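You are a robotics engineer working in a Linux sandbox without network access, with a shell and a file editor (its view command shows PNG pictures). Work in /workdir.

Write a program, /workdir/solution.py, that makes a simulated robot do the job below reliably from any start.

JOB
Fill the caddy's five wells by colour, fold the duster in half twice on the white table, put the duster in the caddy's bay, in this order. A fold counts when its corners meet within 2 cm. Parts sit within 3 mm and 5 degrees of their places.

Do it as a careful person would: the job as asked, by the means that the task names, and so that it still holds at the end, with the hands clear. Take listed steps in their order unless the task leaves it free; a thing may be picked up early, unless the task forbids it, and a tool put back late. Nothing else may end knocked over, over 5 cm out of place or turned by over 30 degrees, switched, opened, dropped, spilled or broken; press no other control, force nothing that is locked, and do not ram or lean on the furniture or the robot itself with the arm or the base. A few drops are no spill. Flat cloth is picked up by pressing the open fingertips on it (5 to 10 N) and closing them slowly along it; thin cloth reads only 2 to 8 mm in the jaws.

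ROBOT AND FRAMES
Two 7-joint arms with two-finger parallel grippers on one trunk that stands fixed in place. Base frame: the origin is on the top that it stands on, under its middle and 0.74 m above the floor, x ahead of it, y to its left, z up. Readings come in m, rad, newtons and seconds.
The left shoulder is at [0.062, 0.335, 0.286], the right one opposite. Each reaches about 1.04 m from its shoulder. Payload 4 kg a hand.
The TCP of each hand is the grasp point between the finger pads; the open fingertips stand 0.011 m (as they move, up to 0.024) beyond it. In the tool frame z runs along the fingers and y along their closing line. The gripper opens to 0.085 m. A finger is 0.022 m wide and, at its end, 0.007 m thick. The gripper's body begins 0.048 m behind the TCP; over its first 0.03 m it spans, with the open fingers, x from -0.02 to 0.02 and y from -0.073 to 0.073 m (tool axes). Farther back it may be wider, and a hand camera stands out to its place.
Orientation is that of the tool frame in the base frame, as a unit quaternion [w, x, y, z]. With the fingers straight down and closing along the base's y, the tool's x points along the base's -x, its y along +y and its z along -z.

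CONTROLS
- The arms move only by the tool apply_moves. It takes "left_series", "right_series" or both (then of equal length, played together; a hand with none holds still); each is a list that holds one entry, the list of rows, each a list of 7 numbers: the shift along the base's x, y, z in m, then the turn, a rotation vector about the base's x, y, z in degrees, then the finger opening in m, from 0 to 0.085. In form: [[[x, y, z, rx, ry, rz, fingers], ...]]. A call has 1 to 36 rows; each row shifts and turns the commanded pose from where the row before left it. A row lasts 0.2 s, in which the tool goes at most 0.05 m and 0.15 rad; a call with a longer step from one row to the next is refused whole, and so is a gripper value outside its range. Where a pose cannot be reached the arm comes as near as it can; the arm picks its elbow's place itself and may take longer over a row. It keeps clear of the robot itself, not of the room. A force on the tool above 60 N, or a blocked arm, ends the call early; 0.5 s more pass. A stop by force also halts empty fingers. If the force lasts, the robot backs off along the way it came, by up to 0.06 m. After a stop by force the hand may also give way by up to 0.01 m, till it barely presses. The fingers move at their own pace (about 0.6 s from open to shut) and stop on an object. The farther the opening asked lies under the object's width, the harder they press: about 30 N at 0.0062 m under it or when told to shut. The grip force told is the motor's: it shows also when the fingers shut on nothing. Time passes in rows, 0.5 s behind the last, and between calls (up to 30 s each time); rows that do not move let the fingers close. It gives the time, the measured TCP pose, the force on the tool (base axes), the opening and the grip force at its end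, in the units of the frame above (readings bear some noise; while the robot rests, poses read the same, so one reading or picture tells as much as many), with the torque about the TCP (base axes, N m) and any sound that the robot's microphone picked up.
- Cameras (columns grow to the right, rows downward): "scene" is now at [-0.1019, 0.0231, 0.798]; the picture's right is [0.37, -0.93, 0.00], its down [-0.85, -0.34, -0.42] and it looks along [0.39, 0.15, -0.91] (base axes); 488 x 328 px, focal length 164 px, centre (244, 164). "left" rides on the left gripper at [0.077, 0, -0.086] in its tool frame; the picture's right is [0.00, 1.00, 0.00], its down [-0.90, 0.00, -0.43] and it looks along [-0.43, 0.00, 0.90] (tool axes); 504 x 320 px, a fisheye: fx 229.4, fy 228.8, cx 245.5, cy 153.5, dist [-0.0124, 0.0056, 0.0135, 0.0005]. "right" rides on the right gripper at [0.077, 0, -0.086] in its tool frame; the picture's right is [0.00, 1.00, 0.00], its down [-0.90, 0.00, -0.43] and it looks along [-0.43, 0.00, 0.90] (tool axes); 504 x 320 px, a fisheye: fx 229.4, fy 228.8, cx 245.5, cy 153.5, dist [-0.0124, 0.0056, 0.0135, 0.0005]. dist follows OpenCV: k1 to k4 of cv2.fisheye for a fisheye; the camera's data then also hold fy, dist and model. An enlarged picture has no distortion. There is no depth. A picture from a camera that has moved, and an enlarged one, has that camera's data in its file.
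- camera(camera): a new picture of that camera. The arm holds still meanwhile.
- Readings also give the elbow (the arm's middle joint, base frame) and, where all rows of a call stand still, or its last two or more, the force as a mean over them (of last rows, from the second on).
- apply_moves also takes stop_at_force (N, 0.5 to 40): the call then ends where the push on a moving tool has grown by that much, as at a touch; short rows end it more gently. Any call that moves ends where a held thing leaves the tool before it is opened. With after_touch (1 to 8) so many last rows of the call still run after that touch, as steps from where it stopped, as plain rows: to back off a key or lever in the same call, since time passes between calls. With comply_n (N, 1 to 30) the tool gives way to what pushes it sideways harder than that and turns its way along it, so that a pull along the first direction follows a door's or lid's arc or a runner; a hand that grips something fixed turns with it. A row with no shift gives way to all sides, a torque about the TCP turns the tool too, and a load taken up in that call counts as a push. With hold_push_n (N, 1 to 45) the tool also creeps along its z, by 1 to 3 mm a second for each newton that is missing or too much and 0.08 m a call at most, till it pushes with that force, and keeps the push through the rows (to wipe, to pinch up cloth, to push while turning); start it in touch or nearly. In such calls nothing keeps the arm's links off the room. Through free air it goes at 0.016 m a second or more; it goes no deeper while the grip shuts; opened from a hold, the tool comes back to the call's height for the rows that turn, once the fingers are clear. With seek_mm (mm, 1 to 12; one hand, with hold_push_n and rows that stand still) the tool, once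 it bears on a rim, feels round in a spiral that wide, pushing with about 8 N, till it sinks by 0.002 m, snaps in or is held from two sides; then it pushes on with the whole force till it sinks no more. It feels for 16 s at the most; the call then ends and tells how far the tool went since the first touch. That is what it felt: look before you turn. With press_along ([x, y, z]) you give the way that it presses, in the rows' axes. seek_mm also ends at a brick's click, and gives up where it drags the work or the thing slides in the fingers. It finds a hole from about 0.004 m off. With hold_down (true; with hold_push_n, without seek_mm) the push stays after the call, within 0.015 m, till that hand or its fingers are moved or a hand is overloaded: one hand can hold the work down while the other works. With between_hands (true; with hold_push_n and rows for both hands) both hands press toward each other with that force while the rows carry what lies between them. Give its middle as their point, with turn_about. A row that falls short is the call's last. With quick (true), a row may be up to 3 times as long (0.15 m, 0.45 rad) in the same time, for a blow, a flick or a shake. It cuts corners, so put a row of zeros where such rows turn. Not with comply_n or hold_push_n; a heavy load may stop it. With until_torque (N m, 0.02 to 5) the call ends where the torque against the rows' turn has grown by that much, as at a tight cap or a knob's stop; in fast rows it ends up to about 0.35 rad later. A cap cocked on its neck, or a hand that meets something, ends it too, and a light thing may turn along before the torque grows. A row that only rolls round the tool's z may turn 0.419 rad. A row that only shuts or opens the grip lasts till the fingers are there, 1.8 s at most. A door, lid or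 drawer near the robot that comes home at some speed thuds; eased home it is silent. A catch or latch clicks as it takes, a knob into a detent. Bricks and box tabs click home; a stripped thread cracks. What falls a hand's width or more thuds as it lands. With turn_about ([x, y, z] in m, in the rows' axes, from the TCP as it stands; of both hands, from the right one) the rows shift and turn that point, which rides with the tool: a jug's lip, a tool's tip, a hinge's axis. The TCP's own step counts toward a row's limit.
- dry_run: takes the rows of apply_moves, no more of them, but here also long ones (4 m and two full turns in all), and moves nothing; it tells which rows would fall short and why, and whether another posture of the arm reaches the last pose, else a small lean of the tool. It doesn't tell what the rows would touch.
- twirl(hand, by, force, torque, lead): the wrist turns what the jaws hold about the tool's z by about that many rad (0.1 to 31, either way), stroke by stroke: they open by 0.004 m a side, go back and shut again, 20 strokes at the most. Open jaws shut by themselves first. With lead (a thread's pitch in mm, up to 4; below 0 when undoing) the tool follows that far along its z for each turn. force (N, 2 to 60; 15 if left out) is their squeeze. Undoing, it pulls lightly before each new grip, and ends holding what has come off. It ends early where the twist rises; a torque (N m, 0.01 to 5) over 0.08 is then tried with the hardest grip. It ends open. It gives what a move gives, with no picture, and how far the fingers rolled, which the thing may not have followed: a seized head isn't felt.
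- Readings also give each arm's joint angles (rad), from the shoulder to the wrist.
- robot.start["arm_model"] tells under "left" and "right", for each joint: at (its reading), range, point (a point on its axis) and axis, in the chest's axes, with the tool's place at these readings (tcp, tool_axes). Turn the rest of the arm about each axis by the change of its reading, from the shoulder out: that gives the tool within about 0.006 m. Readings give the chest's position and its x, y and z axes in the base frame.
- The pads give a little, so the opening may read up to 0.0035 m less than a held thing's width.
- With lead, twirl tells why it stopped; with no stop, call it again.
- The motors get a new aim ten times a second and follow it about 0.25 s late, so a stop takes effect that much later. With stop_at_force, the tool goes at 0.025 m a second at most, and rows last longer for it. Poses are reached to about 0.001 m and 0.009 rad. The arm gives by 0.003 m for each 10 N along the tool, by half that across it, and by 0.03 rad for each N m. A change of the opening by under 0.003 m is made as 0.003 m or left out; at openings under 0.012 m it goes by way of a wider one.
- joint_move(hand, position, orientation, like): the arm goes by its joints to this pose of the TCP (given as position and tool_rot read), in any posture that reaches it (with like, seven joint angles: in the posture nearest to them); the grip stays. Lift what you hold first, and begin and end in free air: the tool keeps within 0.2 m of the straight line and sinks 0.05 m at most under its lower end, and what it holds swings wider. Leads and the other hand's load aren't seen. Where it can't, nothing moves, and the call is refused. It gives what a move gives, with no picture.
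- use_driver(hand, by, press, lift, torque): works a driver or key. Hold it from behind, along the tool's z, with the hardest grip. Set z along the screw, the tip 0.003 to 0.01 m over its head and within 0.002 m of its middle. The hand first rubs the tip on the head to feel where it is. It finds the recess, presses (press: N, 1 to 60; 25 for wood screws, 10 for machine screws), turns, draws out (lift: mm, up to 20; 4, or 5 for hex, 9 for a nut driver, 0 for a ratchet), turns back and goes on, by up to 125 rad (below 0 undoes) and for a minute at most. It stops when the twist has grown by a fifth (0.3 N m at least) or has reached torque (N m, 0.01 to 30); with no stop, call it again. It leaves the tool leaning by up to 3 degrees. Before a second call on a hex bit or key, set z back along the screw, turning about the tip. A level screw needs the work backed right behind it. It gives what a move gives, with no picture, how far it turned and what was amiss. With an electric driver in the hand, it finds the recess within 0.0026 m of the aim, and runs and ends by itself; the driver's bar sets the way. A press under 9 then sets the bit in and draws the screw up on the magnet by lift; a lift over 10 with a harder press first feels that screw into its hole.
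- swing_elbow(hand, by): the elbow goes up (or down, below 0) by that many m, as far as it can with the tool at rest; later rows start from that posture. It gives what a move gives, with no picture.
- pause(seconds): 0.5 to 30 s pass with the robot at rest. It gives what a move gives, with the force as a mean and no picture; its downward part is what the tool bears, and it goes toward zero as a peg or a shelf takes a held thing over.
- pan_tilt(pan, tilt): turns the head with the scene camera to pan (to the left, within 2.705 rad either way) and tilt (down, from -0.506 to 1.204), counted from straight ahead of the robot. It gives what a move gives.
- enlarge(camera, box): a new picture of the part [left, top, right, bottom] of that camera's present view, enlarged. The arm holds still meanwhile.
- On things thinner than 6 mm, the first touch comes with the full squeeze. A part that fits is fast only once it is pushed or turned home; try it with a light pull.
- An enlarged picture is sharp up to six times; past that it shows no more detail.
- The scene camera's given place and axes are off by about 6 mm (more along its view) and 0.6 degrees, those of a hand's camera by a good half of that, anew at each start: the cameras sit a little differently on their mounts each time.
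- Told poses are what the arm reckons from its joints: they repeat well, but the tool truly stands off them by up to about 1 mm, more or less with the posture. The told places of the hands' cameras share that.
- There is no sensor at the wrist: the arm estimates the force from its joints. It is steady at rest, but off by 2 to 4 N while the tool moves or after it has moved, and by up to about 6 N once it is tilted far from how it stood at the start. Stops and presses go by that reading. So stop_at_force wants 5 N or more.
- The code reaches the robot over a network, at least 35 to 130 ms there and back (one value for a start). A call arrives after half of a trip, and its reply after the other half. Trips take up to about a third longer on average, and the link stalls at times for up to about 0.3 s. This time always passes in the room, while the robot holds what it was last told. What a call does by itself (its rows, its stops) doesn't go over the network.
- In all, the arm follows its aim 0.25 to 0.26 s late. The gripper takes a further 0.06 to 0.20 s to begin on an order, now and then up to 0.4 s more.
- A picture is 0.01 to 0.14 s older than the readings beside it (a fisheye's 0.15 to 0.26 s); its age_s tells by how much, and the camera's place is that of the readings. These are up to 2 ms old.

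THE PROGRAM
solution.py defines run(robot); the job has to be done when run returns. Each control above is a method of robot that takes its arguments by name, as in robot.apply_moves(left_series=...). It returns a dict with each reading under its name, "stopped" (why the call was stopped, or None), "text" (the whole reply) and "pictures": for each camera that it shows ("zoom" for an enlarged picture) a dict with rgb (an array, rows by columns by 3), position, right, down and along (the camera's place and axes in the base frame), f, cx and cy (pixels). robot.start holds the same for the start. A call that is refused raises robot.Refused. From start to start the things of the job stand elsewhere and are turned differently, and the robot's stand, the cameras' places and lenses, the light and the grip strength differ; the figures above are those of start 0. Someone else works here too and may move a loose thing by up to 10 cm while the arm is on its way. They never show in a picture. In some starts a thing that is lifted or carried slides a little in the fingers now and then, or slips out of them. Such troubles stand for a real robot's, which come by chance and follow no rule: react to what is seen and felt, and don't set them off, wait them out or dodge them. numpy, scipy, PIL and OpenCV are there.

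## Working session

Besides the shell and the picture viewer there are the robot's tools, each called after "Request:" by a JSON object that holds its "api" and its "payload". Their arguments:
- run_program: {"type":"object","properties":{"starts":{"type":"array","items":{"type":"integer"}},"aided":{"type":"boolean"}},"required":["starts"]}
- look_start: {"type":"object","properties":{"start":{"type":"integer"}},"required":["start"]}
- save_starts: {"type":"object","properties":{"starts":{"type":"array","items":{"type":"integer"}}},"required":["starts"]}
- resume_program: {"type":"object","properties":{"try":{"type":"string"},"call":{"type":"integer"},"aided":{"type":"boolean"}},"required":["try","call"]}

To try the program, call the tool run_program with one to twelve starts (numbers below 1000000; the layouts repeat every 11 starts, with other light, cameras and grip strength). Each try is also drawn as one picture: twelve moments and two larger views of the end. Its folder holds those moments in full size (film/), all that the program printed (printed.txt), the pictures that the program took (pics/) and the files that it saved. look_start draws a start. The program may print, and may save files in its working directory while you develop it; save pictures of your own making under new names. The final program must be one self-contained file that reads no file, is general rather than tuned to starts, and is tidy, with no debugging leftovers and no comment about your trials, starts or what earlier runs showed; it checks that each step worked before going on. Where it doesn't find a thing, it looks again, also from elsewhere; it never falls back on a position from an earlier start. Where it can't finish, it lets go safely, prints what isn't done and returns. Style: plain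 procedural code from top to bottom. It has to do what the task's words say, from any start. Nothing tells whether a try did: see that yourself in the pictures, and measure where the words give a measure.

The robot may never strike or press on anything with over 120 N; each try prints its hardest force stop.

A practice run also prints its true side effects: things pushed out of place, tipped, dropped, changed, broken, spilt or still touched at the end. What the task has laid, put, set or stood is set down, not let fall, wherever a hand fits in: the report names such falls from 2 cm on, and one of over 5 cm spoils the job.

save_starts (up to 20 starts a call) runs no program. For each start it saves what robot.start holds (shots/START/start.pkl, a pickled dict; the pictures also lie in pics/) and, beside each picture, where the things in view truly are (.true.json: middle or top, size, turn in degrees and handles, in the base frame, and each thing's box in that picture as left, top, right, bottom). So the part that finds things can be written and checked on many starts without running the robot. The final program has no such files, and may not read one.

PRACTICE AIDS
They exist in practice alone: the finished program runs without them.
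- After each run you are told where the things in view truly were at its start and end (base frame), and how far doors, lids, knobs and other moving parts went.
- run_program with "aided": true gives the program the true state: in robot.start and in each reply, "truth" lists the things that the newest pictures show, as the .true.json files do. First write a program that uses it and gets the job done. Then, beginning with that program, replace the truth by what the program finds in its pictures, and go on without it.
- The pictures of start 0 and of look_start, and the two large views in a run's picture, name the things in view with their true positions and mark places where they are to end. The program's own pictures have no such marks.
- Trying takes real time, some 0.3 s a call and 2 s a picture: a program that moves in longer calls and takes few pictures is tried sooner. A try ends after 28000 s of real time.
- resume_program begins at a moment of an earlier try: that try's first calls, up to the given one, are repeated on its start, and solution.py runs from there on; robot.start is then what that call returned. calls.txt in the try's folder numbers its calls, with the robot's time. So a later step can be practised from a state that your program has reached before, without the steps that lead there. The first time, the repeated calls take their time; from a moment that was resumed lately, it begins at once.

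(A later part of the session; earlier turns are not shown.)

```bash
cd /workdir; wc -l src/*.py; cat build.sh; cat dev/ed.py; cat src/a_head.py src/b_arm.py
```

```text
    55 src/a_head.py
   428 src/b_arm.py
   161 src/c_see.py
   141 src/d_table.py
   300 src/e_find.py
   433 src/f_wells.py
   283 src/g_duster.py
   386 src/h_cloth.py
   591 src/i_fold.py
    60 src/z_run.py
  2838 total
#!/bin/bash
cd /workdir; cat src/*.py $@ dev/hook.py > solution.py; python3 -m py_compile solution.py && wc -l solution.py
def sub(path, old, new, count=1):
    path='/workdir/src/'+path if '/' not in path else path
    s=open(path).read()
    assert s.count(old)>=1, (path, old[:60])
    open(path,'w').write(s.replace(old,new,count))
def between(path, a, b, new):
    path='/workdir/src/'+path if '/' not in path else path
    s=open(path).read(); i=s.index(a); j=s.index(b,i) if b else len(s)
    open(path,'w').write(s[:i]+new+s[j:])
B,G,H,I,F,Z='b_arm.py','g_duster.py','h_cloth.py','i_fold.py','f_wells.py','z_run.py'
"""Fill the caddy's wells by colour, spread and fold the duster, lay it in the caddy's bay."""
import collections
import itertools

import cv2
import numpy as np
from scipy import ndimage, optimize
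from scipy.spatial.distance import cdist
from scipy.spatial.transform import Rotation

HANDS = ("left", "right")
OPEN = 0.085
UP = np.array([0.0, 0.0, 1.0])

# What the program knows at the moment: the robot, its last readings and what it has seen.
S = {}


class Stuck(Exception):
    """A step that cannot be finished."""


def unit(v):
    v = np.asarray(v, float)
    return v / (np.linalg.norm(v) + 1e-12)


def wrap(deg):
    return (deg + 180.0) % 360.0 - 180.0


def heading(v):
    return np.degrees(np.arctan2(v[1], v[0]))


def toward(deg):
    return np.array([np.cos(np.radians(deg)), np.sin(np.radians(deg))])


def left_of(way):
    return np.array([-way[1], way[0]])


def turned(points, turn):
    return points @ np.array([toward(turn), toward(turn + 90)])


def at(xy, z):
    return np.array([xy[0], xy[1], z], float)


def other(hand):
    return HANDS[1 - HANDS.index(hand)]


# ---------------------------------------------------------------- arms
# A pose is [x, y, z, yaw, lean, side, opening]: the camera's side of the tool faces the heading
# yaw, the wrist leans that way by lean and sideways by side (degrees). Yaw is not wrapped, so that
# it also tells how the wrist is wound.

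UPPER_ARM, FOREARM, WRIST_TO_TCP = 0.421, 0.314, 0.3095
CELL = 0.01
MAP_X, MAP_Y = np.arange(-0.3, 0.85, CELL), np.arange(-0.95, 0.96, CELL)
MAP = np.dstack(np.meshgrid(MAP_X, MAP_Y, indexing="ij"))
POST = [([0.01, 0, 0], [0.01, 0, 0.09], 0.05), ([0, 0, 0.1], [-0.08, 0, 0.7], 0.035)]


def make_pose(xy, z, yaw, lean=0.0, side=0.0, opening=OPEN):
    return np.array([xy[0], xy[1], z, yaw, lean, side, opening], float)


def changed(pose, shift=(0, 0, 0), z=None, opening=None):
    new = pose.copy()
    new[:len(shift)] += shift
    if z is not None:
        new[2] = z
    if opening is not None:
        new[6] = opening
    return new


def axes_of(pose):
    return Rotation.from_euler("ZYX", pose[..., 3:6], degrees=True).as_matrix() * [1.0, -1.0, -1.0]


def tipping(way, angle):
    """The turn that tips an upright tool so that its wrist leads along way."""
    return Rotation.from_rotvec(np.cross(UP, at(way, 0)) * np.radians(angle)).as_matrix()


def oriented(pose, axes):
    """The pose with the tool's axes replaced, its yaw wound as before."""
    yaw, lean, side = Rotation.from_matrix(axes * [1, -1, -1]).as_euler("ZYX", degrees=True)
    return make_pose(pose, pose[2], pose[3] + wrap(yaw - pose[3]), lean, side, pose[6])


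def wrist_of(pose):
    return pose[..., :3] - WRIST_TO_TCP * axes_of(pose)[..., 2]


def bearing(hand, pose):
    """Heading of the wrist as seen from the shoulder."""
    return heading(wrist_of(pose) - S["shoulder"][hand])


def wound(hand, pose):
    """The same pose with the yaw at which the wrist is wound least."""
    new = pose.copy()
    new[3] = bearing(hand, pose) + wrap(pose[3] - bearing(hand, pose))
    return new


def measured_axes(hand):
    w, x, y, z = S["now"][hand + "_tool_rot"]
    return Rotation.from_quat([x, y, z, w]).as_matrix()


def measured(hand):
    """The pose that the readings give, with the opening last asked."""
    pose = oriented(S["aim"][hand], measured_axes(hand))
    pose[:3] = S["now"][hand + "_position"]
    return pose


def resync(hand):
    """Takes the aim from the readings and the winding from the last joint."""
    pose = measured(hand)
    roll = np.degrees(S["now"][hand + "_joint angles"][6]) * (-1 if hand == "left" else 1)
    expected = bearing(hand, pose) + roll
    pose[3] = expected + wrap(pose[3] - expected)
    S["aim"][hand] = pose


def posture(hand, poses):
    """Elbow, wrist and the room left to the joint limits (below 0: out of reach), elbow up."""
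    poses = np.atleast_2d(poses)
    shoulder, axes, wrist = S["shoulder"][hand], axes_of(poses), wrist_of(poses)
    span = wrist - shoulder
    length, flat = np.linalg.norm(span, axis=1), np.hypot(span[:, 0], span[:, 1])
    cosine = (UPPER_ARM ** 2 + length ** 2 - FOREARM ** 2) / (2 * UPPER_ARM * length)
    rise = np.arctan2(span[:, 2], flat) + np.arccos(np.clip(cosine, -1, 1))
    out = span * [1, 1, 0] / flat[:, None]
    elbow = shoulder + UPPER_ARM * (out * np.cos(rise)[:, None] + UP * np.sin(rise)[:, None])
    forearm = (wrist - elbow) / FOREARM
    bent = np.arccos(np.clip(np.sum(forearm * axes[:, :, 2], axis=1), -1, 1))
    hinge = np.cross(forearm, axes[:, :, 2])
    outward = np.cross(axes[:, :, 2], hinge)
    roll = np.degrees(np.arctan2(np.sum(outward * axes[:, :, 1], axis=1), np.sum(outward * axes[:, :, 0], axis=1)))
    nominal = poses[:, 3] - heading(span.T)
    roll = np.radians(nominal + wrap(roll - nominal))
    room = np.min([(length - 0.255) * 5, (0.715 - length) * 5, (flat - 0.12) * 5, 1.97 - bent, bent - 0.2,
                   2.85 - np.abs(roll)], axis=0)
    return elbow, wrist, room


def tool_balls(opening):
    """Balls (x, y, z, radius in the tool frame) that cover the fingers, the gripper and its camera."""
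    finger, knuckle = opening / 2 + 0.004, 0.035 + opening * 0.25
    balls = [(0, s * finger, z, 0.011) for s in (-1, 1) for z in (0.012, -0.005)]
    balls += [(0, s * (finger + 0.008), -0.028, 0.015) for s in (-1, 1)]
    balls += [(0, s * knuckle, z, 0.02) for s in (-1, 0, 1) for z in (-0.068, -0.09)]
    balls += [(0.08, s * 0.012, -0.098, 0.024) for s in (-1, 1)] + [(0.05, 0, -0.13, 0.03)]
    balls += [(0, 0, z, 0.045) for z in (-0.12, -0.17, -0.22, -0.27, -0.31)]
    return np.array(balls)


def to_segment(points, a, b):
    a, b = np.asarray(a, float), np.asarray(b, float)
    along = np.sum((points - a) * (b - a), axis=-1) / (np.sum((b - a) ** 2, axis=-1) + 1e-12)
    return np.linalg.norm(points - a - np.clip(along, 0, 1)[..., None] * (b - a), axis=-1)


def balls_at(poses, load=0.0):
    """The tool's balls at poses; load is how far something in the jaws hangs below the TCP."""
    poses = np.atleast_2d(poses)
    balls = tool_balls(poses[:, 6].max())
    centres = poses[:, None, :3] + np.einsum("nij,kj->nki", axes_of(poses), balls[:, :3])
    radii = balls[:, 3]
    if load:
        centres = np.concatenate([centres, poses[:, None, :3] - UP * (load - 0.02)], axis=1)
        radii = np.append(radii, 0.02)
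    return centres, radii


def gap_to_robot(hand, poses, load=0.0):
    """For each pose, the arm's gap to the post, the arms' feet and its own upper arm."""
    centres, radii = balls_at(poses, load)
    elbow, wrist, _ = posture(hand, poses)
    shoulder = S["shoulder"][hand]
    parts = POST + [(s * [1, 1, 0], s, 0.052) for s in S["shoulder"].values()]
    gaps = [(to_segment(centres, a, b) - r - radii).min(1) for a, b, r in parts]
    gaps.append((to_segment(centres, shoulder, elbow[:, None]) - 0.05 - radii).min(1))
    links = np.concatenate([np.linspace(elbow, wrist, 6), np.linspace(elbow, shoulder, 6)])
    gaps += [to_segment(links, a, b).min(0) - r - 0.05 for a, b, r in POST]
    return np.min(gaps, axis=0)


def arm_balls(hand, poses):
    """Balls that cover the whole arm at each of the poses."""
    centres, radii = balls_at(poses)
    elbow, wrist, _ = posture(hand, poses)
    links = np.concatenate([np.linspace(elbow, wrist, 6), np.linspace(elbow, S["shoulder"][hand], 7)])
    return np.concatenate([centres, links.transpose(1, 0, 2)], axis=1), np.append(radii, [0.05] * 13)


def gap_between(poses):
    """The gap between the two arms, for each of the poses of both; none where one would lie across the other."""
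    (a, a_radii), (b, b_radii) = (arm_balls(hand, poses[hand]) for hand in HANDS)
    gaps = (np.linalg.norm(a[:, :, None] - b[:, None], axis=3) - a_radii[:, None] - b_radii).min((1, 2))
    wrists = [wrist_of(poses[hand]) for hand in HANDS]
    swapped = [wrap(heading((wrists[0] - shoulder).T) - heading((wrists[1] - shoulder).T)) < 0 for shoulder in S["shoulder"].values()]
    return np.where(swapped[0] & swapped[1], -1, gaps)


def gaps_crosswise(poses):
    """The gap between the two arms, for each pose of the left one (rows) with each of the right one."""
    (a, a_radii), (b, b_radii) = (arm_balls(hand, poses[hand]) for hand in HANDS)
    apart = cdist(a.reshape(-1, 3), b.reshape(-1, 3)).reshape(a.shape[:2] + b.shape[:2])
    return ((apart - a_radii[:, None, None]).min(1) - b_radii).min(2)


def beside_things(poses, things, load):
    """The tool's balls, the things (x, y, radius, height) near them and the level gaps between them."""
    centres, radii = balls_at(poses, load)
    flat = centres[..., :2].reshape(-1, 2)
    things = np.vstack([things, [9, 9, 0, 0]])
    near = np.all((things[:, :2] > flat.min(0) - 0.12) & (things[:, :2] < flat.max(0) + 0.12), axis=1)
    things = things[near | (things[:, 0] == 9)]
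    beside = np.hypot(centres[:, :, None, 0] - things[:, 0], centres[:, :, None, 1] - things[:, 1]) - things[:, 2]
    return centres, radii, things, np.maximum(beside, 0)


def gap_to_things(poses, things, load=0.0):
    """Least gap between the tool at poses and things."""
    centres, radii, things, beside = beside_things(poses, things, load)
    return (np.hypot(beside, np.maximum(centres[:, :, None, 2] - things[:, 3], 0)) - radii[:, None]).min()


def gap_to_table(poses):
    """For each pose, the least height over the table of the gripper's body, its camera and the wrist."""
    centres, radii = balls_at(poses)
    return (centres[:, 6:, 2] - radii[6:]).min(1)


def lowest_clear(poses, things, load, margins):
    """For each pose, the lowest z at which the tool passes over the things with the margin."""
    centres, radii, things, beside = beside_things(poses, things, load)
    over = (radii[None, :, None] + margins[:, None, None]) ** 2 - beside ** 2
    needed = np.where(over > 0, things[:, 3] + np.sqrt(np.maximum(over, 0)), -1).max(2)
    return (needed - centres[..., 2]).max(1) + poses[:, 2]


def fits(hand, poses, things, room=0.02, gap=0.01):
    """Whether the arm reaches all the poses without touching anything."""
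    return (posture(hand, poses)[2].min() > room and gap_to_robot(hand, poses).min() > gap
            and gap_to_things(poses, things) > gap)


def line(start, end, step=0.04, turn=7.5):
    """Poses a row apart from start (left out) to end; the opening is set at once."""
    angle = np.degrees(Rotation.from_matrix(axes_of(start).T @ axes_of(end)).magnitude())
    angle = max(angle, np.abs(end - start)[3:6].max())
    count = max(1, int(np.ceil(max(np.linalg.norm((end - start)[:3]) / step, angle / turn) - 1e-6)))
    poses = np.linspace(start, end, count + 1)[1:]
    poses[:, 6] = end[6]
    return poses


def through(start, stops, step=0.04):
    stops = [start] + list(stops)
    return np.concatenate([line(a, b, step) for a, b in zip(stops, stops[1:])])


def together(start, stops, step=0.02):
    """Poses a row apart for the hands in stops, which reach each stop at the same time."""
    paths = {hand: [] for hand in stops[0]}
    for stop in stops:
        count = max(len(line(start[hand], stop[hand], step)) for hand in paths)
        for hand in paths:
            paths[hand].append(np.linspace(changed(start[hand], opening=stop[hand][6]), stop[hand], count + 1)[1:])
        start = stop
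    return {hand: np.concatenate(parts) for hand, parts in paths.items()}


def paced(poses, step, turn=0.135):
    """The way through poses (the first one left out), cut into rows of equal effort."""
    axes = axes_of(poses)
    turns = Rotation.from_matrix(axes[1:] @ axes[:-1].transpose(0, 2, 1)).magnitude()
    effort = np.maximum(np.linalg.norm(np.diff(poses[:, :3], axis=0), axis=1) / step, turns / turn)
    effort = np.concatenate([[0], np.cumsum(effort + 1e-9)])
    marks = np.linspace(0, effort[-1], int(np.ceil(effort[-1])) + 1)[1:]
    rows = np.array([np.interp(marks, effort, column) for column in poses.T]).T
    rows[:, 6] = poses[-1, 6]
    return rows


def rows_of(start, poses):
    chain = np.vstack([start, poses])
    axes = axes_of(chain)
    turns = Rotation.from_matrix(axes[1:] @ axes[:-1].transpose(0, 2, 1)).as_rotvec(degrees=True)
    return np.hstack([np.diff(chain[:, :3], axis=0), turns, np.clip(chain[1:, 6:], 0, OPEN)]).tolist()


def series_of(paths, rows):
    return {hand + "_series": [rows_of(S["aim"][hand], poses[rows])] for hand, poses in paths.items()}


def padded(paths):
    """The paths made equally long by waiting at their ends, and that length."""
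    count = max(len(poses) for poses in paths.values())
    return {hand: np.vstack([poses] + [poses[-1]] * (count - len(poses))) for hand, poses in paths.items()}, count


def in_reach(paths):
    """Asks the robot whether the hands can follow the paths from where they stand."""
    paths, count = padded(paths)
    try:
        reply = S["robot"].dry_run(**series_of(paths, np.round(np.linspace(0, count - 1, min(count, 36))).astype(int)))
    except S["robot"].Refused:
        return False
    return "fall short" not in reply["text"]


def play(paths, **options):
    """Plays the poses of one or both hands; tells whether they got to the end."""
    paths, count = padded(paths)
    for part in np.array_split(np.arange(count), -(-count // 36)):
        S["now"] = S["robot"].apply_moves(**series_of(paths, part), **options)
        arrived = not S["now"]["stopped"]
        for hand, poses in paths.items():
            S["aim"][hand] = poses[part[-1]].copy()
            off = np.abs(measured(hand) - S["aim"][hand])
            missed = off[:3].max() > 0.008 or off[3:6].max() > 3
            if S["now"]["stopped"] or missed or "hold_push_n" in options:
                S["aim"][hand] = measured(hand)
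            arrived = arrived and not missed
        if not arrived:
            return False
    return True


def move(hand, *stops, step=0.04, **options):
    return play({hand: through(S["aim"][hand], stops, step)}, **options)


def move_together(*stops, step=0.02, **options):
    return play(together(S["aim"], stops, step), **options)


def grip(hand, opening):
    return move(hand, changed(S["aim"][hand], opening=opening))


def width(hand):
    return S["now"][hand + "_width"]


def rest(seconds=0.5):
    S["now"] = S["robot"].pause(seconds=seconds)


def route(hand, start, goal, shape, things, load, least):
    """A clear way round the shoulder, as low as may be, or None; shape bends it and twists the tool."""
    shoulder = S["shoulder"][hand][:2]
    a, b = start[:2] - shoulder, goal[:2] - shoulder
    t = np.linspace(0, 1, 31)
    bump = np.sin(np.pi * t)
    radius = np.linalg.norm(a) * (1 - t) + np.linalg.norm(b) * t + bump * (shape[0] * (1 - t) + shape[1] * t)
    poses = np.linspace(start, goal, len(t))
    poses[:, :2] = shoulder + radius[:, None] * toward(heading(a) * (1 - t) + heading(b) * t).T
    poses[:, 3] += bump * shape[2]
    poses[:, 6] = max(start[6], goal[6], width(hand))
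    ease = np.minimum(1, 5 * bump)
    if S["wall"]:
        centres, radii = balls_at(poses)
        poses[1:-1, 0] -= np.maximum((centres[..., 0] + radii).max(1) + 0.005 + 0.019 * ease - S["edge"], 0)[1:-1]
    z = np.maximum(lowest_clear(poses, things, load, 0.003 + 0.019 * ease), least)
    z[[0, -1]] = np.maximum(z[[0, -1]], [start[2], goal[2]])
    run = np.concatenate([[0], np.cumsum(np.linalg.norm(np.diff(poses[:, :2], axis=0), axis=1))])
    for _ in range(12):
        poses[:, 2] = (ndimage.maximum_filter1d(z, 3) - np.abs(run[:, None] - run) * (1.0 if load else 0.4)).max(1)
        if poses[:, 2].max() > 0.5:
            return None
        tight = (posture(hand, poses)[2] < 0.03 * ease - 0.03) | (gap_to_robot(hand, poses, load) < 0.022 * ease - 0.01)
        if not tight[1:-1].any():
            apart = gap_between({hand: poses, other(hand): S["aim"][other(hand)]}) > 0.025 * ease - 0.01
            return np.vstack([start, poses, goal]) if apart[1:-1].all() else None
        z = np.where(tight, poses[:, 2] + 0.025, z)
    return None


def travel(hand, goal, load=0.0, least=0.1, step=0.042, things=None):
    """Takes the hand to goal by a clear way; a load is kept low over open table. Tells if it got there."""
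    start = S["aim"][hand]
    things = obstacles() if things is None else things
    far = np.linalg.norm(goal[:2] - start[:2]) > 0.1
    bends = (0.0, -0.14, -0.07, 0.07, 0.14) if load and far else (0.0,)
    ways = []
    for shapes in (itertools.product(bends, bends, (0, -50, 50) if load and far else (0,)),
                   ((b, b, twist) for b in (0.0, -0.08, 0.08, 0.16) for twist in (0, -45, 45))):
        for shape in shapes:
            poses = route(hand, start, goal, shape, things, load, least)
            if poses is not None:
                poses = paced(poses, step, 0.1 if load else 0.135)
                ways.append((len(poses) + (drop_risk(poses, load) if load else 0), poses))
        if ways and (load or min(way[1][:, 2].max() for way in ways) < max(start[2], goal[2]) + 0.08):
            break
    for _, poses in sorted(ways, key=lambda way: way[0])[:5]:
        if in_reach({hand: poses}):
            return play({hand: poses})
    return False


def travel_together(goals, least, things):
    """Takes the hands to their goals, at the same time where their ways allow it. Tells if they got there."""
    def way(hand, bend, wait):
        poses = route(hand, S["aim"][hand], goals[hand], (bend, bend, 0), things, 0.0, least)
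        return None if poses is None else np.vstack([S["aim"][hand]] * wait + [paced(poses, 0.042)])

    for waits in ((0, 0), (10, 0), (0, 10)) if len(goals) == 2 else ():
        for bends in sorted(itertools.product((0, -0.1, 0.1), repeat=2), key=lambda bends: np.abs(bends).sum()):
            ways = {hand: way(hand, bend, wait) for hand, bend, wait in zip(goals, bends, waits)}
            if all(poses is not None for poses in ways.values()) and gap_between(padded(ways)[0]).min() > 0.008 and in_reach(ways):
                return play(ways)
    left_over = [hand for hand, goal in goals.items() if not travel(hand, goal, least=least, things=things)]
    return all(travel(hand, goals[hand], least=least, things=things) for hand in left_over)


def parked(hand):
    s = 1 if hand == "left" else -1
    return make_pose(S["shoulder"][hand][:2] + 0.3 * toward(60 * s), 0.38, 75 * s, -10, opening=S["aim"][hand][6])


def draw_in(hand):
    """Lifts the hand and draws it in before its shoulder, where the arm has room to swing."""
    now, shoulder = S["aim"][hand], S["shoulder"][hand][:2]
    move(hand, changed(now, z=max(now[2], 0.33)))
    move(hand, make_pose(shoulder + 0.36 * toward(np.clip(heading(now[:2] - shoulder), -35, 35)), 0.39, now[3], opening=now[6]))


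def unwind(hand):
    """Parks the arm by its joints, elbow up and wrist unwound; tells whether that could be done."""
    goal, s = parked(hand), -1 if hand == "left" else 1
    x, y, z, w = Rotation.from_matrix(axes_of(goal)).as_quat()
    first = s * np.radians(bearing(hand, goal))
    try:
        S["now"] = S["robot"].joint_move(hand=hand, position=goal[:3].tolist(), orientation=[w, x, y, z],
                                         like=[first, 0.2, 0, 1.5, 0, 1.4, s * np.radians(goal[3]) - first])
    except S["robot"].Refused:
        return False
    resync(hand)
    return True


def raise_elbow(hand):
    """Swings the elbow up again where it has wandered off to the side."""
    if np.linalg.norm(posture(hand, S["aim"][hand])[0][0] - S["now"][hand + "_elbow"]) > 0.06:
        trace("elbow", hand, posture(hand, S["aim"][hand])[0][0], S["now"][hand + "_elbow"])
        try:
            S["now"] = S["robot"].swing_elbow(hand=hand, by=0.3)
        except S["robot"].Refused:
            pass


def park(*hands):
    """Takes the hands up and aside, out of the head camera's view of the table's middle."""
    def away():
        return [hand for hand in hands if np.abs(S["aim"][hand] - parked(hand))[:3].max() > 0.01]

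    for hand in away():
        raise_elbow(hand)
    travel_together({hand: parked(hand) for hand in away()}, 0.14, obstacles())
    for hand in away():
        trace("hard to park", hand, S["aim"][hand])
        draw_in(hand)
    for hand in away():
        if not travel(hand, parked(hand)) and not unwind(hand):
            raise Stuck(f"the {hand} arm can't get out of the way")
    for hand in hands:
        joints = S["now"][hand + "_joint angles"]
        if not -0.35 < joints[1] < 0.1 or abs(joints[4]) > 1:
            trace("unwind", hand, joints, unwind(hand), S["now"][hand + "_joint angles"])
```

```bash
cd /workdir; cat src/g_duster.py
```

```text
# ---------------------------------------------------------------- seeing the duster

SIDE = 0.309
FINE = 0.001
PACE = 0.002  # from one point of a stretch of hem to the next


def duster_patch(pic, places, z):
    """Which of the places belong to the largest orange patch on the table."""
    orange = (from_above(pic, colour_map(pic, "orange"), places, z) > 0.5) & (places[..., 0] < S["edge"] + (0.01 if S["wall"] else 0.1))
    labels, count = ndimage.label(orange)
    if not count:
        return orange
    return ndimage.binary_fill_holes(labels == 1 + np.argmax(np.bincount(labels[orange])[1:]))


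def map_duster(pic, spots, z):
    """What the picture shows round the spots, seen from above: places, the duster's patch and its shade."""
    low, high = spots.min(0) - 0.04, spots.max(0) + 0.04
    places = np.dstack(np.meshgrid(np.arange(low[0], high[0], FINE), np.arange(low[1], high[1], FINE), indexing="ij"))
    shade = np.log(from_above(pic, pic["balanced"][..., 1], places, z, 1.0) + 0.02).astype(np.float32)
    seen = {"pic": pic, "level": z, "places": places, "patch": duster_patch(pic, places, z), "shade": shade}
    return dict(seen, corners=find_corners(seen))


def see_duster(z=0.002):
    """Maps the duster with the head's camera, or with a hand's where that can't see it."""
    for hand, place in [("scene", None)] + [(h, (0.2, y)) for y in (0, 0.3, -0.3) for h in HANDS]:
        if hand == "scene" or view(hand, at(place, 0), 0.45, 10, (0, 40, -40)):
            wide = look(hand, [[x, y, 0] for x in (-0.15, 0.65) for y in (-0.6, 0.6)] if hand == "scene" else None)
            spots = MAP[duster_patch(wide, MAP, z)]
            if len(spots) > 50:
                close = look(hand, [around(spot, 0.03, z, z) for spot in spots[::5]])
                return map_duster(close, spots, z)
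    raise Stuck("the duster was not found on the table")


def nudged(image, shift):
    """The map as seen shift (in cells) further on."""
    return cv2.warpAffine(image, np.array([[1, 0, -shift[1]], [0, 1, -shift[0]]], float), image.shape[::-1],
                          borderMode=cv2.BORDER_REPLICATE)


def along_line(image, way, first, last):
    """The map's mean from first to last cells along way."""
    steps = np.arange(first, last + 1, 2)
    return sum(nudged(image, way * step) for step in steps) / len(steps)


def read_map(seen, image, spots):
    return ndimage.map_coordinates(image, np.moveaxis((spots - seen["places"][0, 0]) / FINE, -1, 0), order=1, mode="nearest")


def free_depth(seen, tip, inward):
    """How far in from a corner's tip the cloth lies smooth."""
    depths = np.arange(0.018, 0.08, 0.002)
    spots = tip + depths[:, None, None] * inward + np.linspace(-0.006, 0.006, 5)[:, None] * left_of(inward)
    shade = read_map(seen, ndimage.gaussian_filter(seen["shade"], 1.5), spots)
    rough = ((np.abs(shade - np.median(shade[:4])) > 0.2) | (read_map(seen, seen["patch"] * 1.0, spots) < 0.5)).any(1)
    return depths[np.argmax(rough)] if rough.any() else depths[-1]


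def find_corners(seen):
    """The duster's corners that show, where two dark hems end at a right angle, the clearest first."""
    shade, patch = ndimage.gaussian_filter(seen["shade"], 0.8), seen["patch"].astype(np.float32)
    turns = np.arange(0, 360, 10)
    arms = np.zeros((2, len(turns)) + patch.shape, np.float32)
    for k, turn in enumerate(turns):
        way = toward(turn)
        across = left_of(way) * 5.5
        inner, outer = nudged(shade, across) - shade, nudged(shade, -across) - shade
        hem = np.clip(np.minimum(np.minimum(inner, outer + 0.08), 0.95 - inner) / 0.28, 0, 1) * patch * nudged(patch, across)
        for side, sign in enumerate((1, -1)):
            beyond = along_line(hem, sign * way, -15, -7)
            arms[side, (k + side * 18) % 36] = along_line(hem, sign * way, 7, 25) - 0.5 * beyond
    scores = np.array([np.minimum(arms[0], np.roll(arms[1], -spread, axis=0)) - 0.04 * abs(spread - 9) for spread in (8, 9, 10)])
    best = scores.max((0, 1))
    corners = []
    for i, j in np.argwhere((best == ndimage.maximum_filter(best, 21)) & (best > 0.45)):
        spread, k = np.unravel_index(np.argmax(scores[:, :, i, j]), scores.shape[:2])
        inward = toward(turns[k] + 40 + 5 * spread)
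        tip = seen["places"][i, j] - 0.0035 * inward
        outside = np.round([i, j] + 11 * toward(heading(inward) + np.array([-110, 110, 180])).T).astype(int)
        bare = 1 - patch[tuple(np.clip(outside, 0, np.array(patch.shape) - 1).T)].mean()
        if all(np.linalg.norm(tip - corner["tip"]) > 0.01 for corner in corners):
            corners.append({"tip": tip, "inward": inward, "clear": best[i, j], "bare": bare, "depth": free_depth(seen, tip, inward)})
    return sorted(corners, key=lambda corner: -corner["clear"])


def outline_of(seen):
    """The points of the duster's outline, the way into the cloth at each, and which lie on the dark hem."""
    contours, _ = cv2.findContours(seen["patch"].astype(np.uint8), cv2.RETR_EXTERNAL, cv2.CHAIN_APPROX_NONE)
    outline = seen["places"][0, 0] + max(contours, key=len)[:, 0, ::-1] * FINE
    inward = toward(heading((np.roll(outline, -8, axis=0) - np.roll(outline, 8, axis=0)).T) + 90).T
    shades = [read_map(seen, seen["shade"], outline + depth * inward) for depth in (0.002, 0.01)]
    return outline, inward, ndimage.median_filter(shades[1] - shades[0], 9, mode="wrap") > 0.22


def hem_runs(seen):
    """The unbroken stretches of hem on the duster's outline, anticlockwise: points, ways along, and how far in it lies smooth."""
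    outline = ndimage.gaussian_filter1d(outline_of(seen)[0], 2, axis=0, mode="wrap")
    length = np.append(0, np.cumsum(np.linalg.norm(np.diff(outline, axis=0), axis=1)))
    points = np.array([np.interp(np.arange(0, length[-1], PACE), length, column) for column in outline.T]).T
    ways = toward(heading((np.roll(points, -3, axis=0) - np.roll(points, 3, axis=0)).T)).T
    spots = points + np.arange(72)[:, None, None] * FINE * left_of(ways.T).T
    shade = read_map(seen, ndimage.gaussian_filter(seen["shade"], 0.6), spots)
    step = (shade[5:11] - shade[1:7] - np.abs(shade[9:15] - shade[5:11])).max(0)
    crossed = np.median(np.abs(np.roll(shade, 1, axis=1) - np.roll(shade, -1, axis=1))[8:16], axis=0) > 0.14
    bent = np.sum(np.roll(ways, 7, axis=0) * np.roll(ways, -7, axis=0), axis=1) < 0.62
    good = ndimage.median_filter(step > 0.17, 11, mode="wrap") & ~crossed & ~bent
    rough = (np.abs(shade[12:] - shade[9:-3]) > 0.16) | (read_map(seen, seen["patch"] * 1.0, spots[12:]) < 0.5)
    free = (10 + np.where(rough.any(0), rough.argmax(0), len(rough))) * FINE
    order = np.roll(np.arange(len(good)), -np.argmin(good))
    labels, count = ndimage.label(good[order])
    runs = [order[labels == k + 1] for k in range(count)]
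    return [{"points": points[run], "ways": ways[run], "free": free[run]} for run in runs if len(run) > 20]


def four_corners(seen, hemmed=False):
    """Where the sides of a four-sided patch meet, anticlockwise: the tip and the ways to the next and the last corner.

    With hemmed, only the hem counts as a side. A corner whose sides don't show is None.
    """
    outline, inward, hem = outline_of(seen)
    box = cv2.boxPoints(cv2.minAreaRect((outline * 1000).astype(np.float32))).astype(float) / 1000
    box = box[np.argsort(heading((box - box.mean(0)).T))]
    corners = []
    for k, rough in enumerate(box):
        sides, lines = [box[k - 3] - rough, box[k - 1] - rough], []
        for side, across in (sides, sides[::-1]):
            along, off = (outline - rough) @ unit(side), (outline - rough) @ unit(across)
            near = (along > 0.025) & (along < 0.48 * np.linalg.norm(side)) & (off < 0.045) & (inward @ unit(across) > 0.9)
            points = outline[near & (hem | (not hemmed))]
            if len(points) > 0.14 * np.linalg.norm(side) / FINE:
                fit = cv2.fitLine((points * 1000).astype(np.float32), cv2.DIST_HUBER, 0, 0.01, 0.01).ravel().astype(float)
                lines.append((fit[:2] * np.sign(fit[:2] @ side), fit[2:] / 1000))
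        if len(lines) < 2 or abs(lines[0][0] @ lines[1][0]) > 0.4:
            corners.append(None)
            continue
        tip = np.linalg.solve([left_of(way) for way, _ in lines], [left_of(way) @ point for way, point in lines])
        corners.append({"tip": tip, "ways": [way for way, _ in lines]})
    return corners


def judged(seen, tip, inward):
    """The corner that belongs at tip, with how it lies: flat, rough, or hidden under the cloth."""
    near = [(np.linalg.norm(corner["tip"] - tip), corner["clear"], corner["inward"] @ inward) for corner in seen["corners"]]
    outline, _, hem = outline_of(seen)
    apart = np.linalg.norm(outline - tip, axis=1)
    if any(off < 0.012 and clear > 0.9 and square_on > 0.9 for off, clear, square_on in near):
        lies, close = "flat", outline[apart < apart.min() + 0.015]
        tip = close[np.argsort(close @ inward)[:3]].mean(0)
    elif (any(off < 0.09 and clear > 0.8 or off < 0.007 for off, clear, _ in near)
          or hem[apart < apart.min() + 0.012].mean() > 0.8):
        lies = "rough"
    else:
        lies = "hidden"
    return {"tip": tip, "inward": inward, "lies": lies}


def sheet_corners(seen):
    """The judged corners of a duster that lies nearly open, as far as their hems show."""
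    corners = four_corners(seen, hemmed=True) if share_open(seen) > 0.85 else []
    return [judged(seen, corner["tip"], unit(sum(corner["ways"]))) for corner in corners if corner]


def creases_of(seen, tips):
    """The two pairs of facing edge middles, each with the way in from there, by which a flat duster can be folded."""
    outline, middles = outline_of(seen)[0], []
    for a, b in zip(tips, np.roll(tips, -1, axis=0)):
        middle, inward = (a + b) / 2, left_of(unit(b - a))
        near = outline[np.argsort(np.linalg.norm(outline - middle, axis=1))[:20]]
        middles.append({"spot": middle + inward * np.mean((near - middle) @ inward), "inward": inward})
    return sorted(zip(middles, middles[2:]), key=lambda pair: abs(pair[0]["inward"][0]))


def slackest(corners):
    """The two corners of the open duster that lie too close to each other by the most, and by how much."""
    tips = np.array([corner["tip"] for corner in corners])
    skew = np.linalg.norm(tips[0] - tips[2]) - np.linalg.norm(tips[1] - tips[3])
    lacks = [(SIDE - side, k, k - 3) for k, side in enumerate(sides_of(tips))] + [(0.66 * skew, 1, 3), (-0.66 * skew, 0, 2)]
    lack, a, b = max(lacks)
    return [corners[a], corners[b]], lack


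def sides_of(corners):
    return np.linalg.norm(np.roll(corners, -1, axis=0) - corners, axis=1)


def share_open(seen):
    return seen["patch"].sum() * (FINE / SIDE) ** 2


def unmoved(seen):
    """Whether the head's camera shows no cloth beside the place where the duster was seen."""
    if seen["pic"]["camera"] != "scene":
        return True
    spots = seen["places"][seen["patch"]][::400]
    places = square(spots.mean(0), 0.33, 0.002)
    pic = look("scene", [around(spot, 0.07) for spot in spots])
    now, before = (from_above(p, colour_map(p, "orange"), places, 0.002) > 0.5 for p in (pic, seen["pic"]))
    value = from_above(pic, pic["hsv"][..., 2], places, 0.002)
    now &= value > 0.5 * np.median(value[before])
    new = now & ~ndimage.binary_dilation(before, iterations=2) & (places[..., 0] < S["edge"] - 0.005)
    new &= ndimage.binary_propagation(now & before, mask=now)
    trace("unmoved", new.sum(), now.sum())
    return new.sum() < 60


def folded_corners(seen, way):
    """The corners of the folded duster, anticlockwise, first the two of the side that faces way; None if it isn't four-sided."""
    corners = four_corners(seen)
    if None in corners:
        return None
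    tips = np.array([corner["tip"] for corner in corners])
    return np.roll(tips, -np.argmax((tips + np.roll(tips, -1, axis=0)) @ way), axis=0)


def moved(corners, place, turn, share=1.0):
    """The corners on that share of the way on which their middle goes to place and they turn."""
    middle = corners.mean(0)
    return middle + share * (place - middle) + turned(corners - middle, share * turn)


def refitted(seen, corners, usable):
    """The corners of the folded duster, moved to fit the usable points of its outline; None if they don't."""
    def misses(shift):
        tips = moved(corners, shift[:2], shift[2])
        return np.min([to_segment(outline, a, b) for a, b in zip(tips, np.roll(tips, 1, axis=0))], axis=0)

    outline = outline_of(seen)[0][::3]
    outline = outline[usable(outline)]
    if len(outline) < 40:
        return None
    best = optimize.least_squares(misses, [*corners.mean(0), 0], loss="soft_l1", f_scale=0.002, x_scale=[0.001, 0.001, 0.3]).x
    trace("refit", best, np.percentile(misses(best), [50, 85, 100]), moved(corners, best[:2], best[2]).round(3).tolist())
    return moved(corners, best[:2], best[2]) if np.percentile(misses(best), 85) < 0.006 else None


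def found_again(seen, corners):
    """The corners of the folded duster, which may have been slid and may hang over the table's edge; None if its shape has changed."""
    return refitted(seen, moved(corners, seen["places"][seen["patch"]].mean(0), 0), lambda points: beyond_edges(points) < -0.008)


def dragged(corners, out):
    """The corners of the folded duster, which is held on the side of out, going by the part of it that still lies flat."""
    limit = (corners @ out).min() + 0.1
    seen = map_duster(look("scene", [around(corner, 0.05) for corner in corners]), corners, 0.005)
    tips = refitted(seen, corners, lambda points: points @ out < limit) if seen["patch"].any() else None
    return corners if tips is None else tips


def layer_gap(seen, corner):
    """How far apart the tips of the layers look at the pack's free corner. The top layer's ends where a hem or a crease begins."""
    places, patch, out = seen["places"], seen["patch"], -corner["inward"]
    red, green = (from_above(seen["pic"], seen["pic"]["balanced"][..., k], places, seen["level"]) + 0.002 for k in (0, 1))
    tint, smooth = ndimage.gaussian_filter(green / red, 0.6), ndimage.gaussian_gradient_magnitude(np.log(red + 0.02), 1.2) < 0.05
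    inner = patch & (np.linalg.norm(places - corner["tip"] + 0.075 * out, axis=2) < 0.02)
    if not inner.any():
        return np.inf
    hem = patch & (tint < np.median(tint[patch]) - 0.04)
    labels, _ = ndimage.label(ndimage.binary_opening(patch & smooth & ~hem))
    top, cloth = places[labels == 1 + np.argmax(np.bincount(labels[inner], minlength=2)[1:])], places[patch]
    end = top[np.argsort(top @ out)[-3:]].mean(0)
    hemmed = all(np.sum(np.linalg.norm(places[hem] - end - turned(0.014 * out, turn), axis=1) < 0.007) > 15 for turn in (-118, 118))
    tips = [end + 0.007 * out] + [cloth[np.argmax(cloth @ turned(out, turn))] for turn in (-32, 32)]
    trace("tips", np.array(tips).round(4).tolist(), hemmed)
    return cdist(tips, tips).max() if hemmed and cdist(tips, [corner["tip"]]).min() < 0.025 else np.inf


def corner_gap(seen, corner):
    """The gap between the layers' tips as a hand's camera sees it aslant from outside, so that standing up counts too."""
    tip, z = corner["tip"], seen["level"]
    middle = tip + 0.025 * corner["inward"]
    for off, hand in itertools.product((180, 150, 210, 120, 240), sorted(HANDS, key=lambda hand: np.linalg.norm(S["shoulder"][hand][:2] - tip))):
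        if view(hand, at(tip, z), 0.22, 30, [heading(corner["inward"]) + off - heading(tip - S["shoulder"][hand][:2])]):
            seen = map_duster(look(hand, around(middle, 0.075, z, z)), around(middle, 0.02)[:, :2], z)
            break
    gap = layer_gap(seen, corner)
    trace("gap", gap, hand, off, tip, corner["inward"])
    return gap
```

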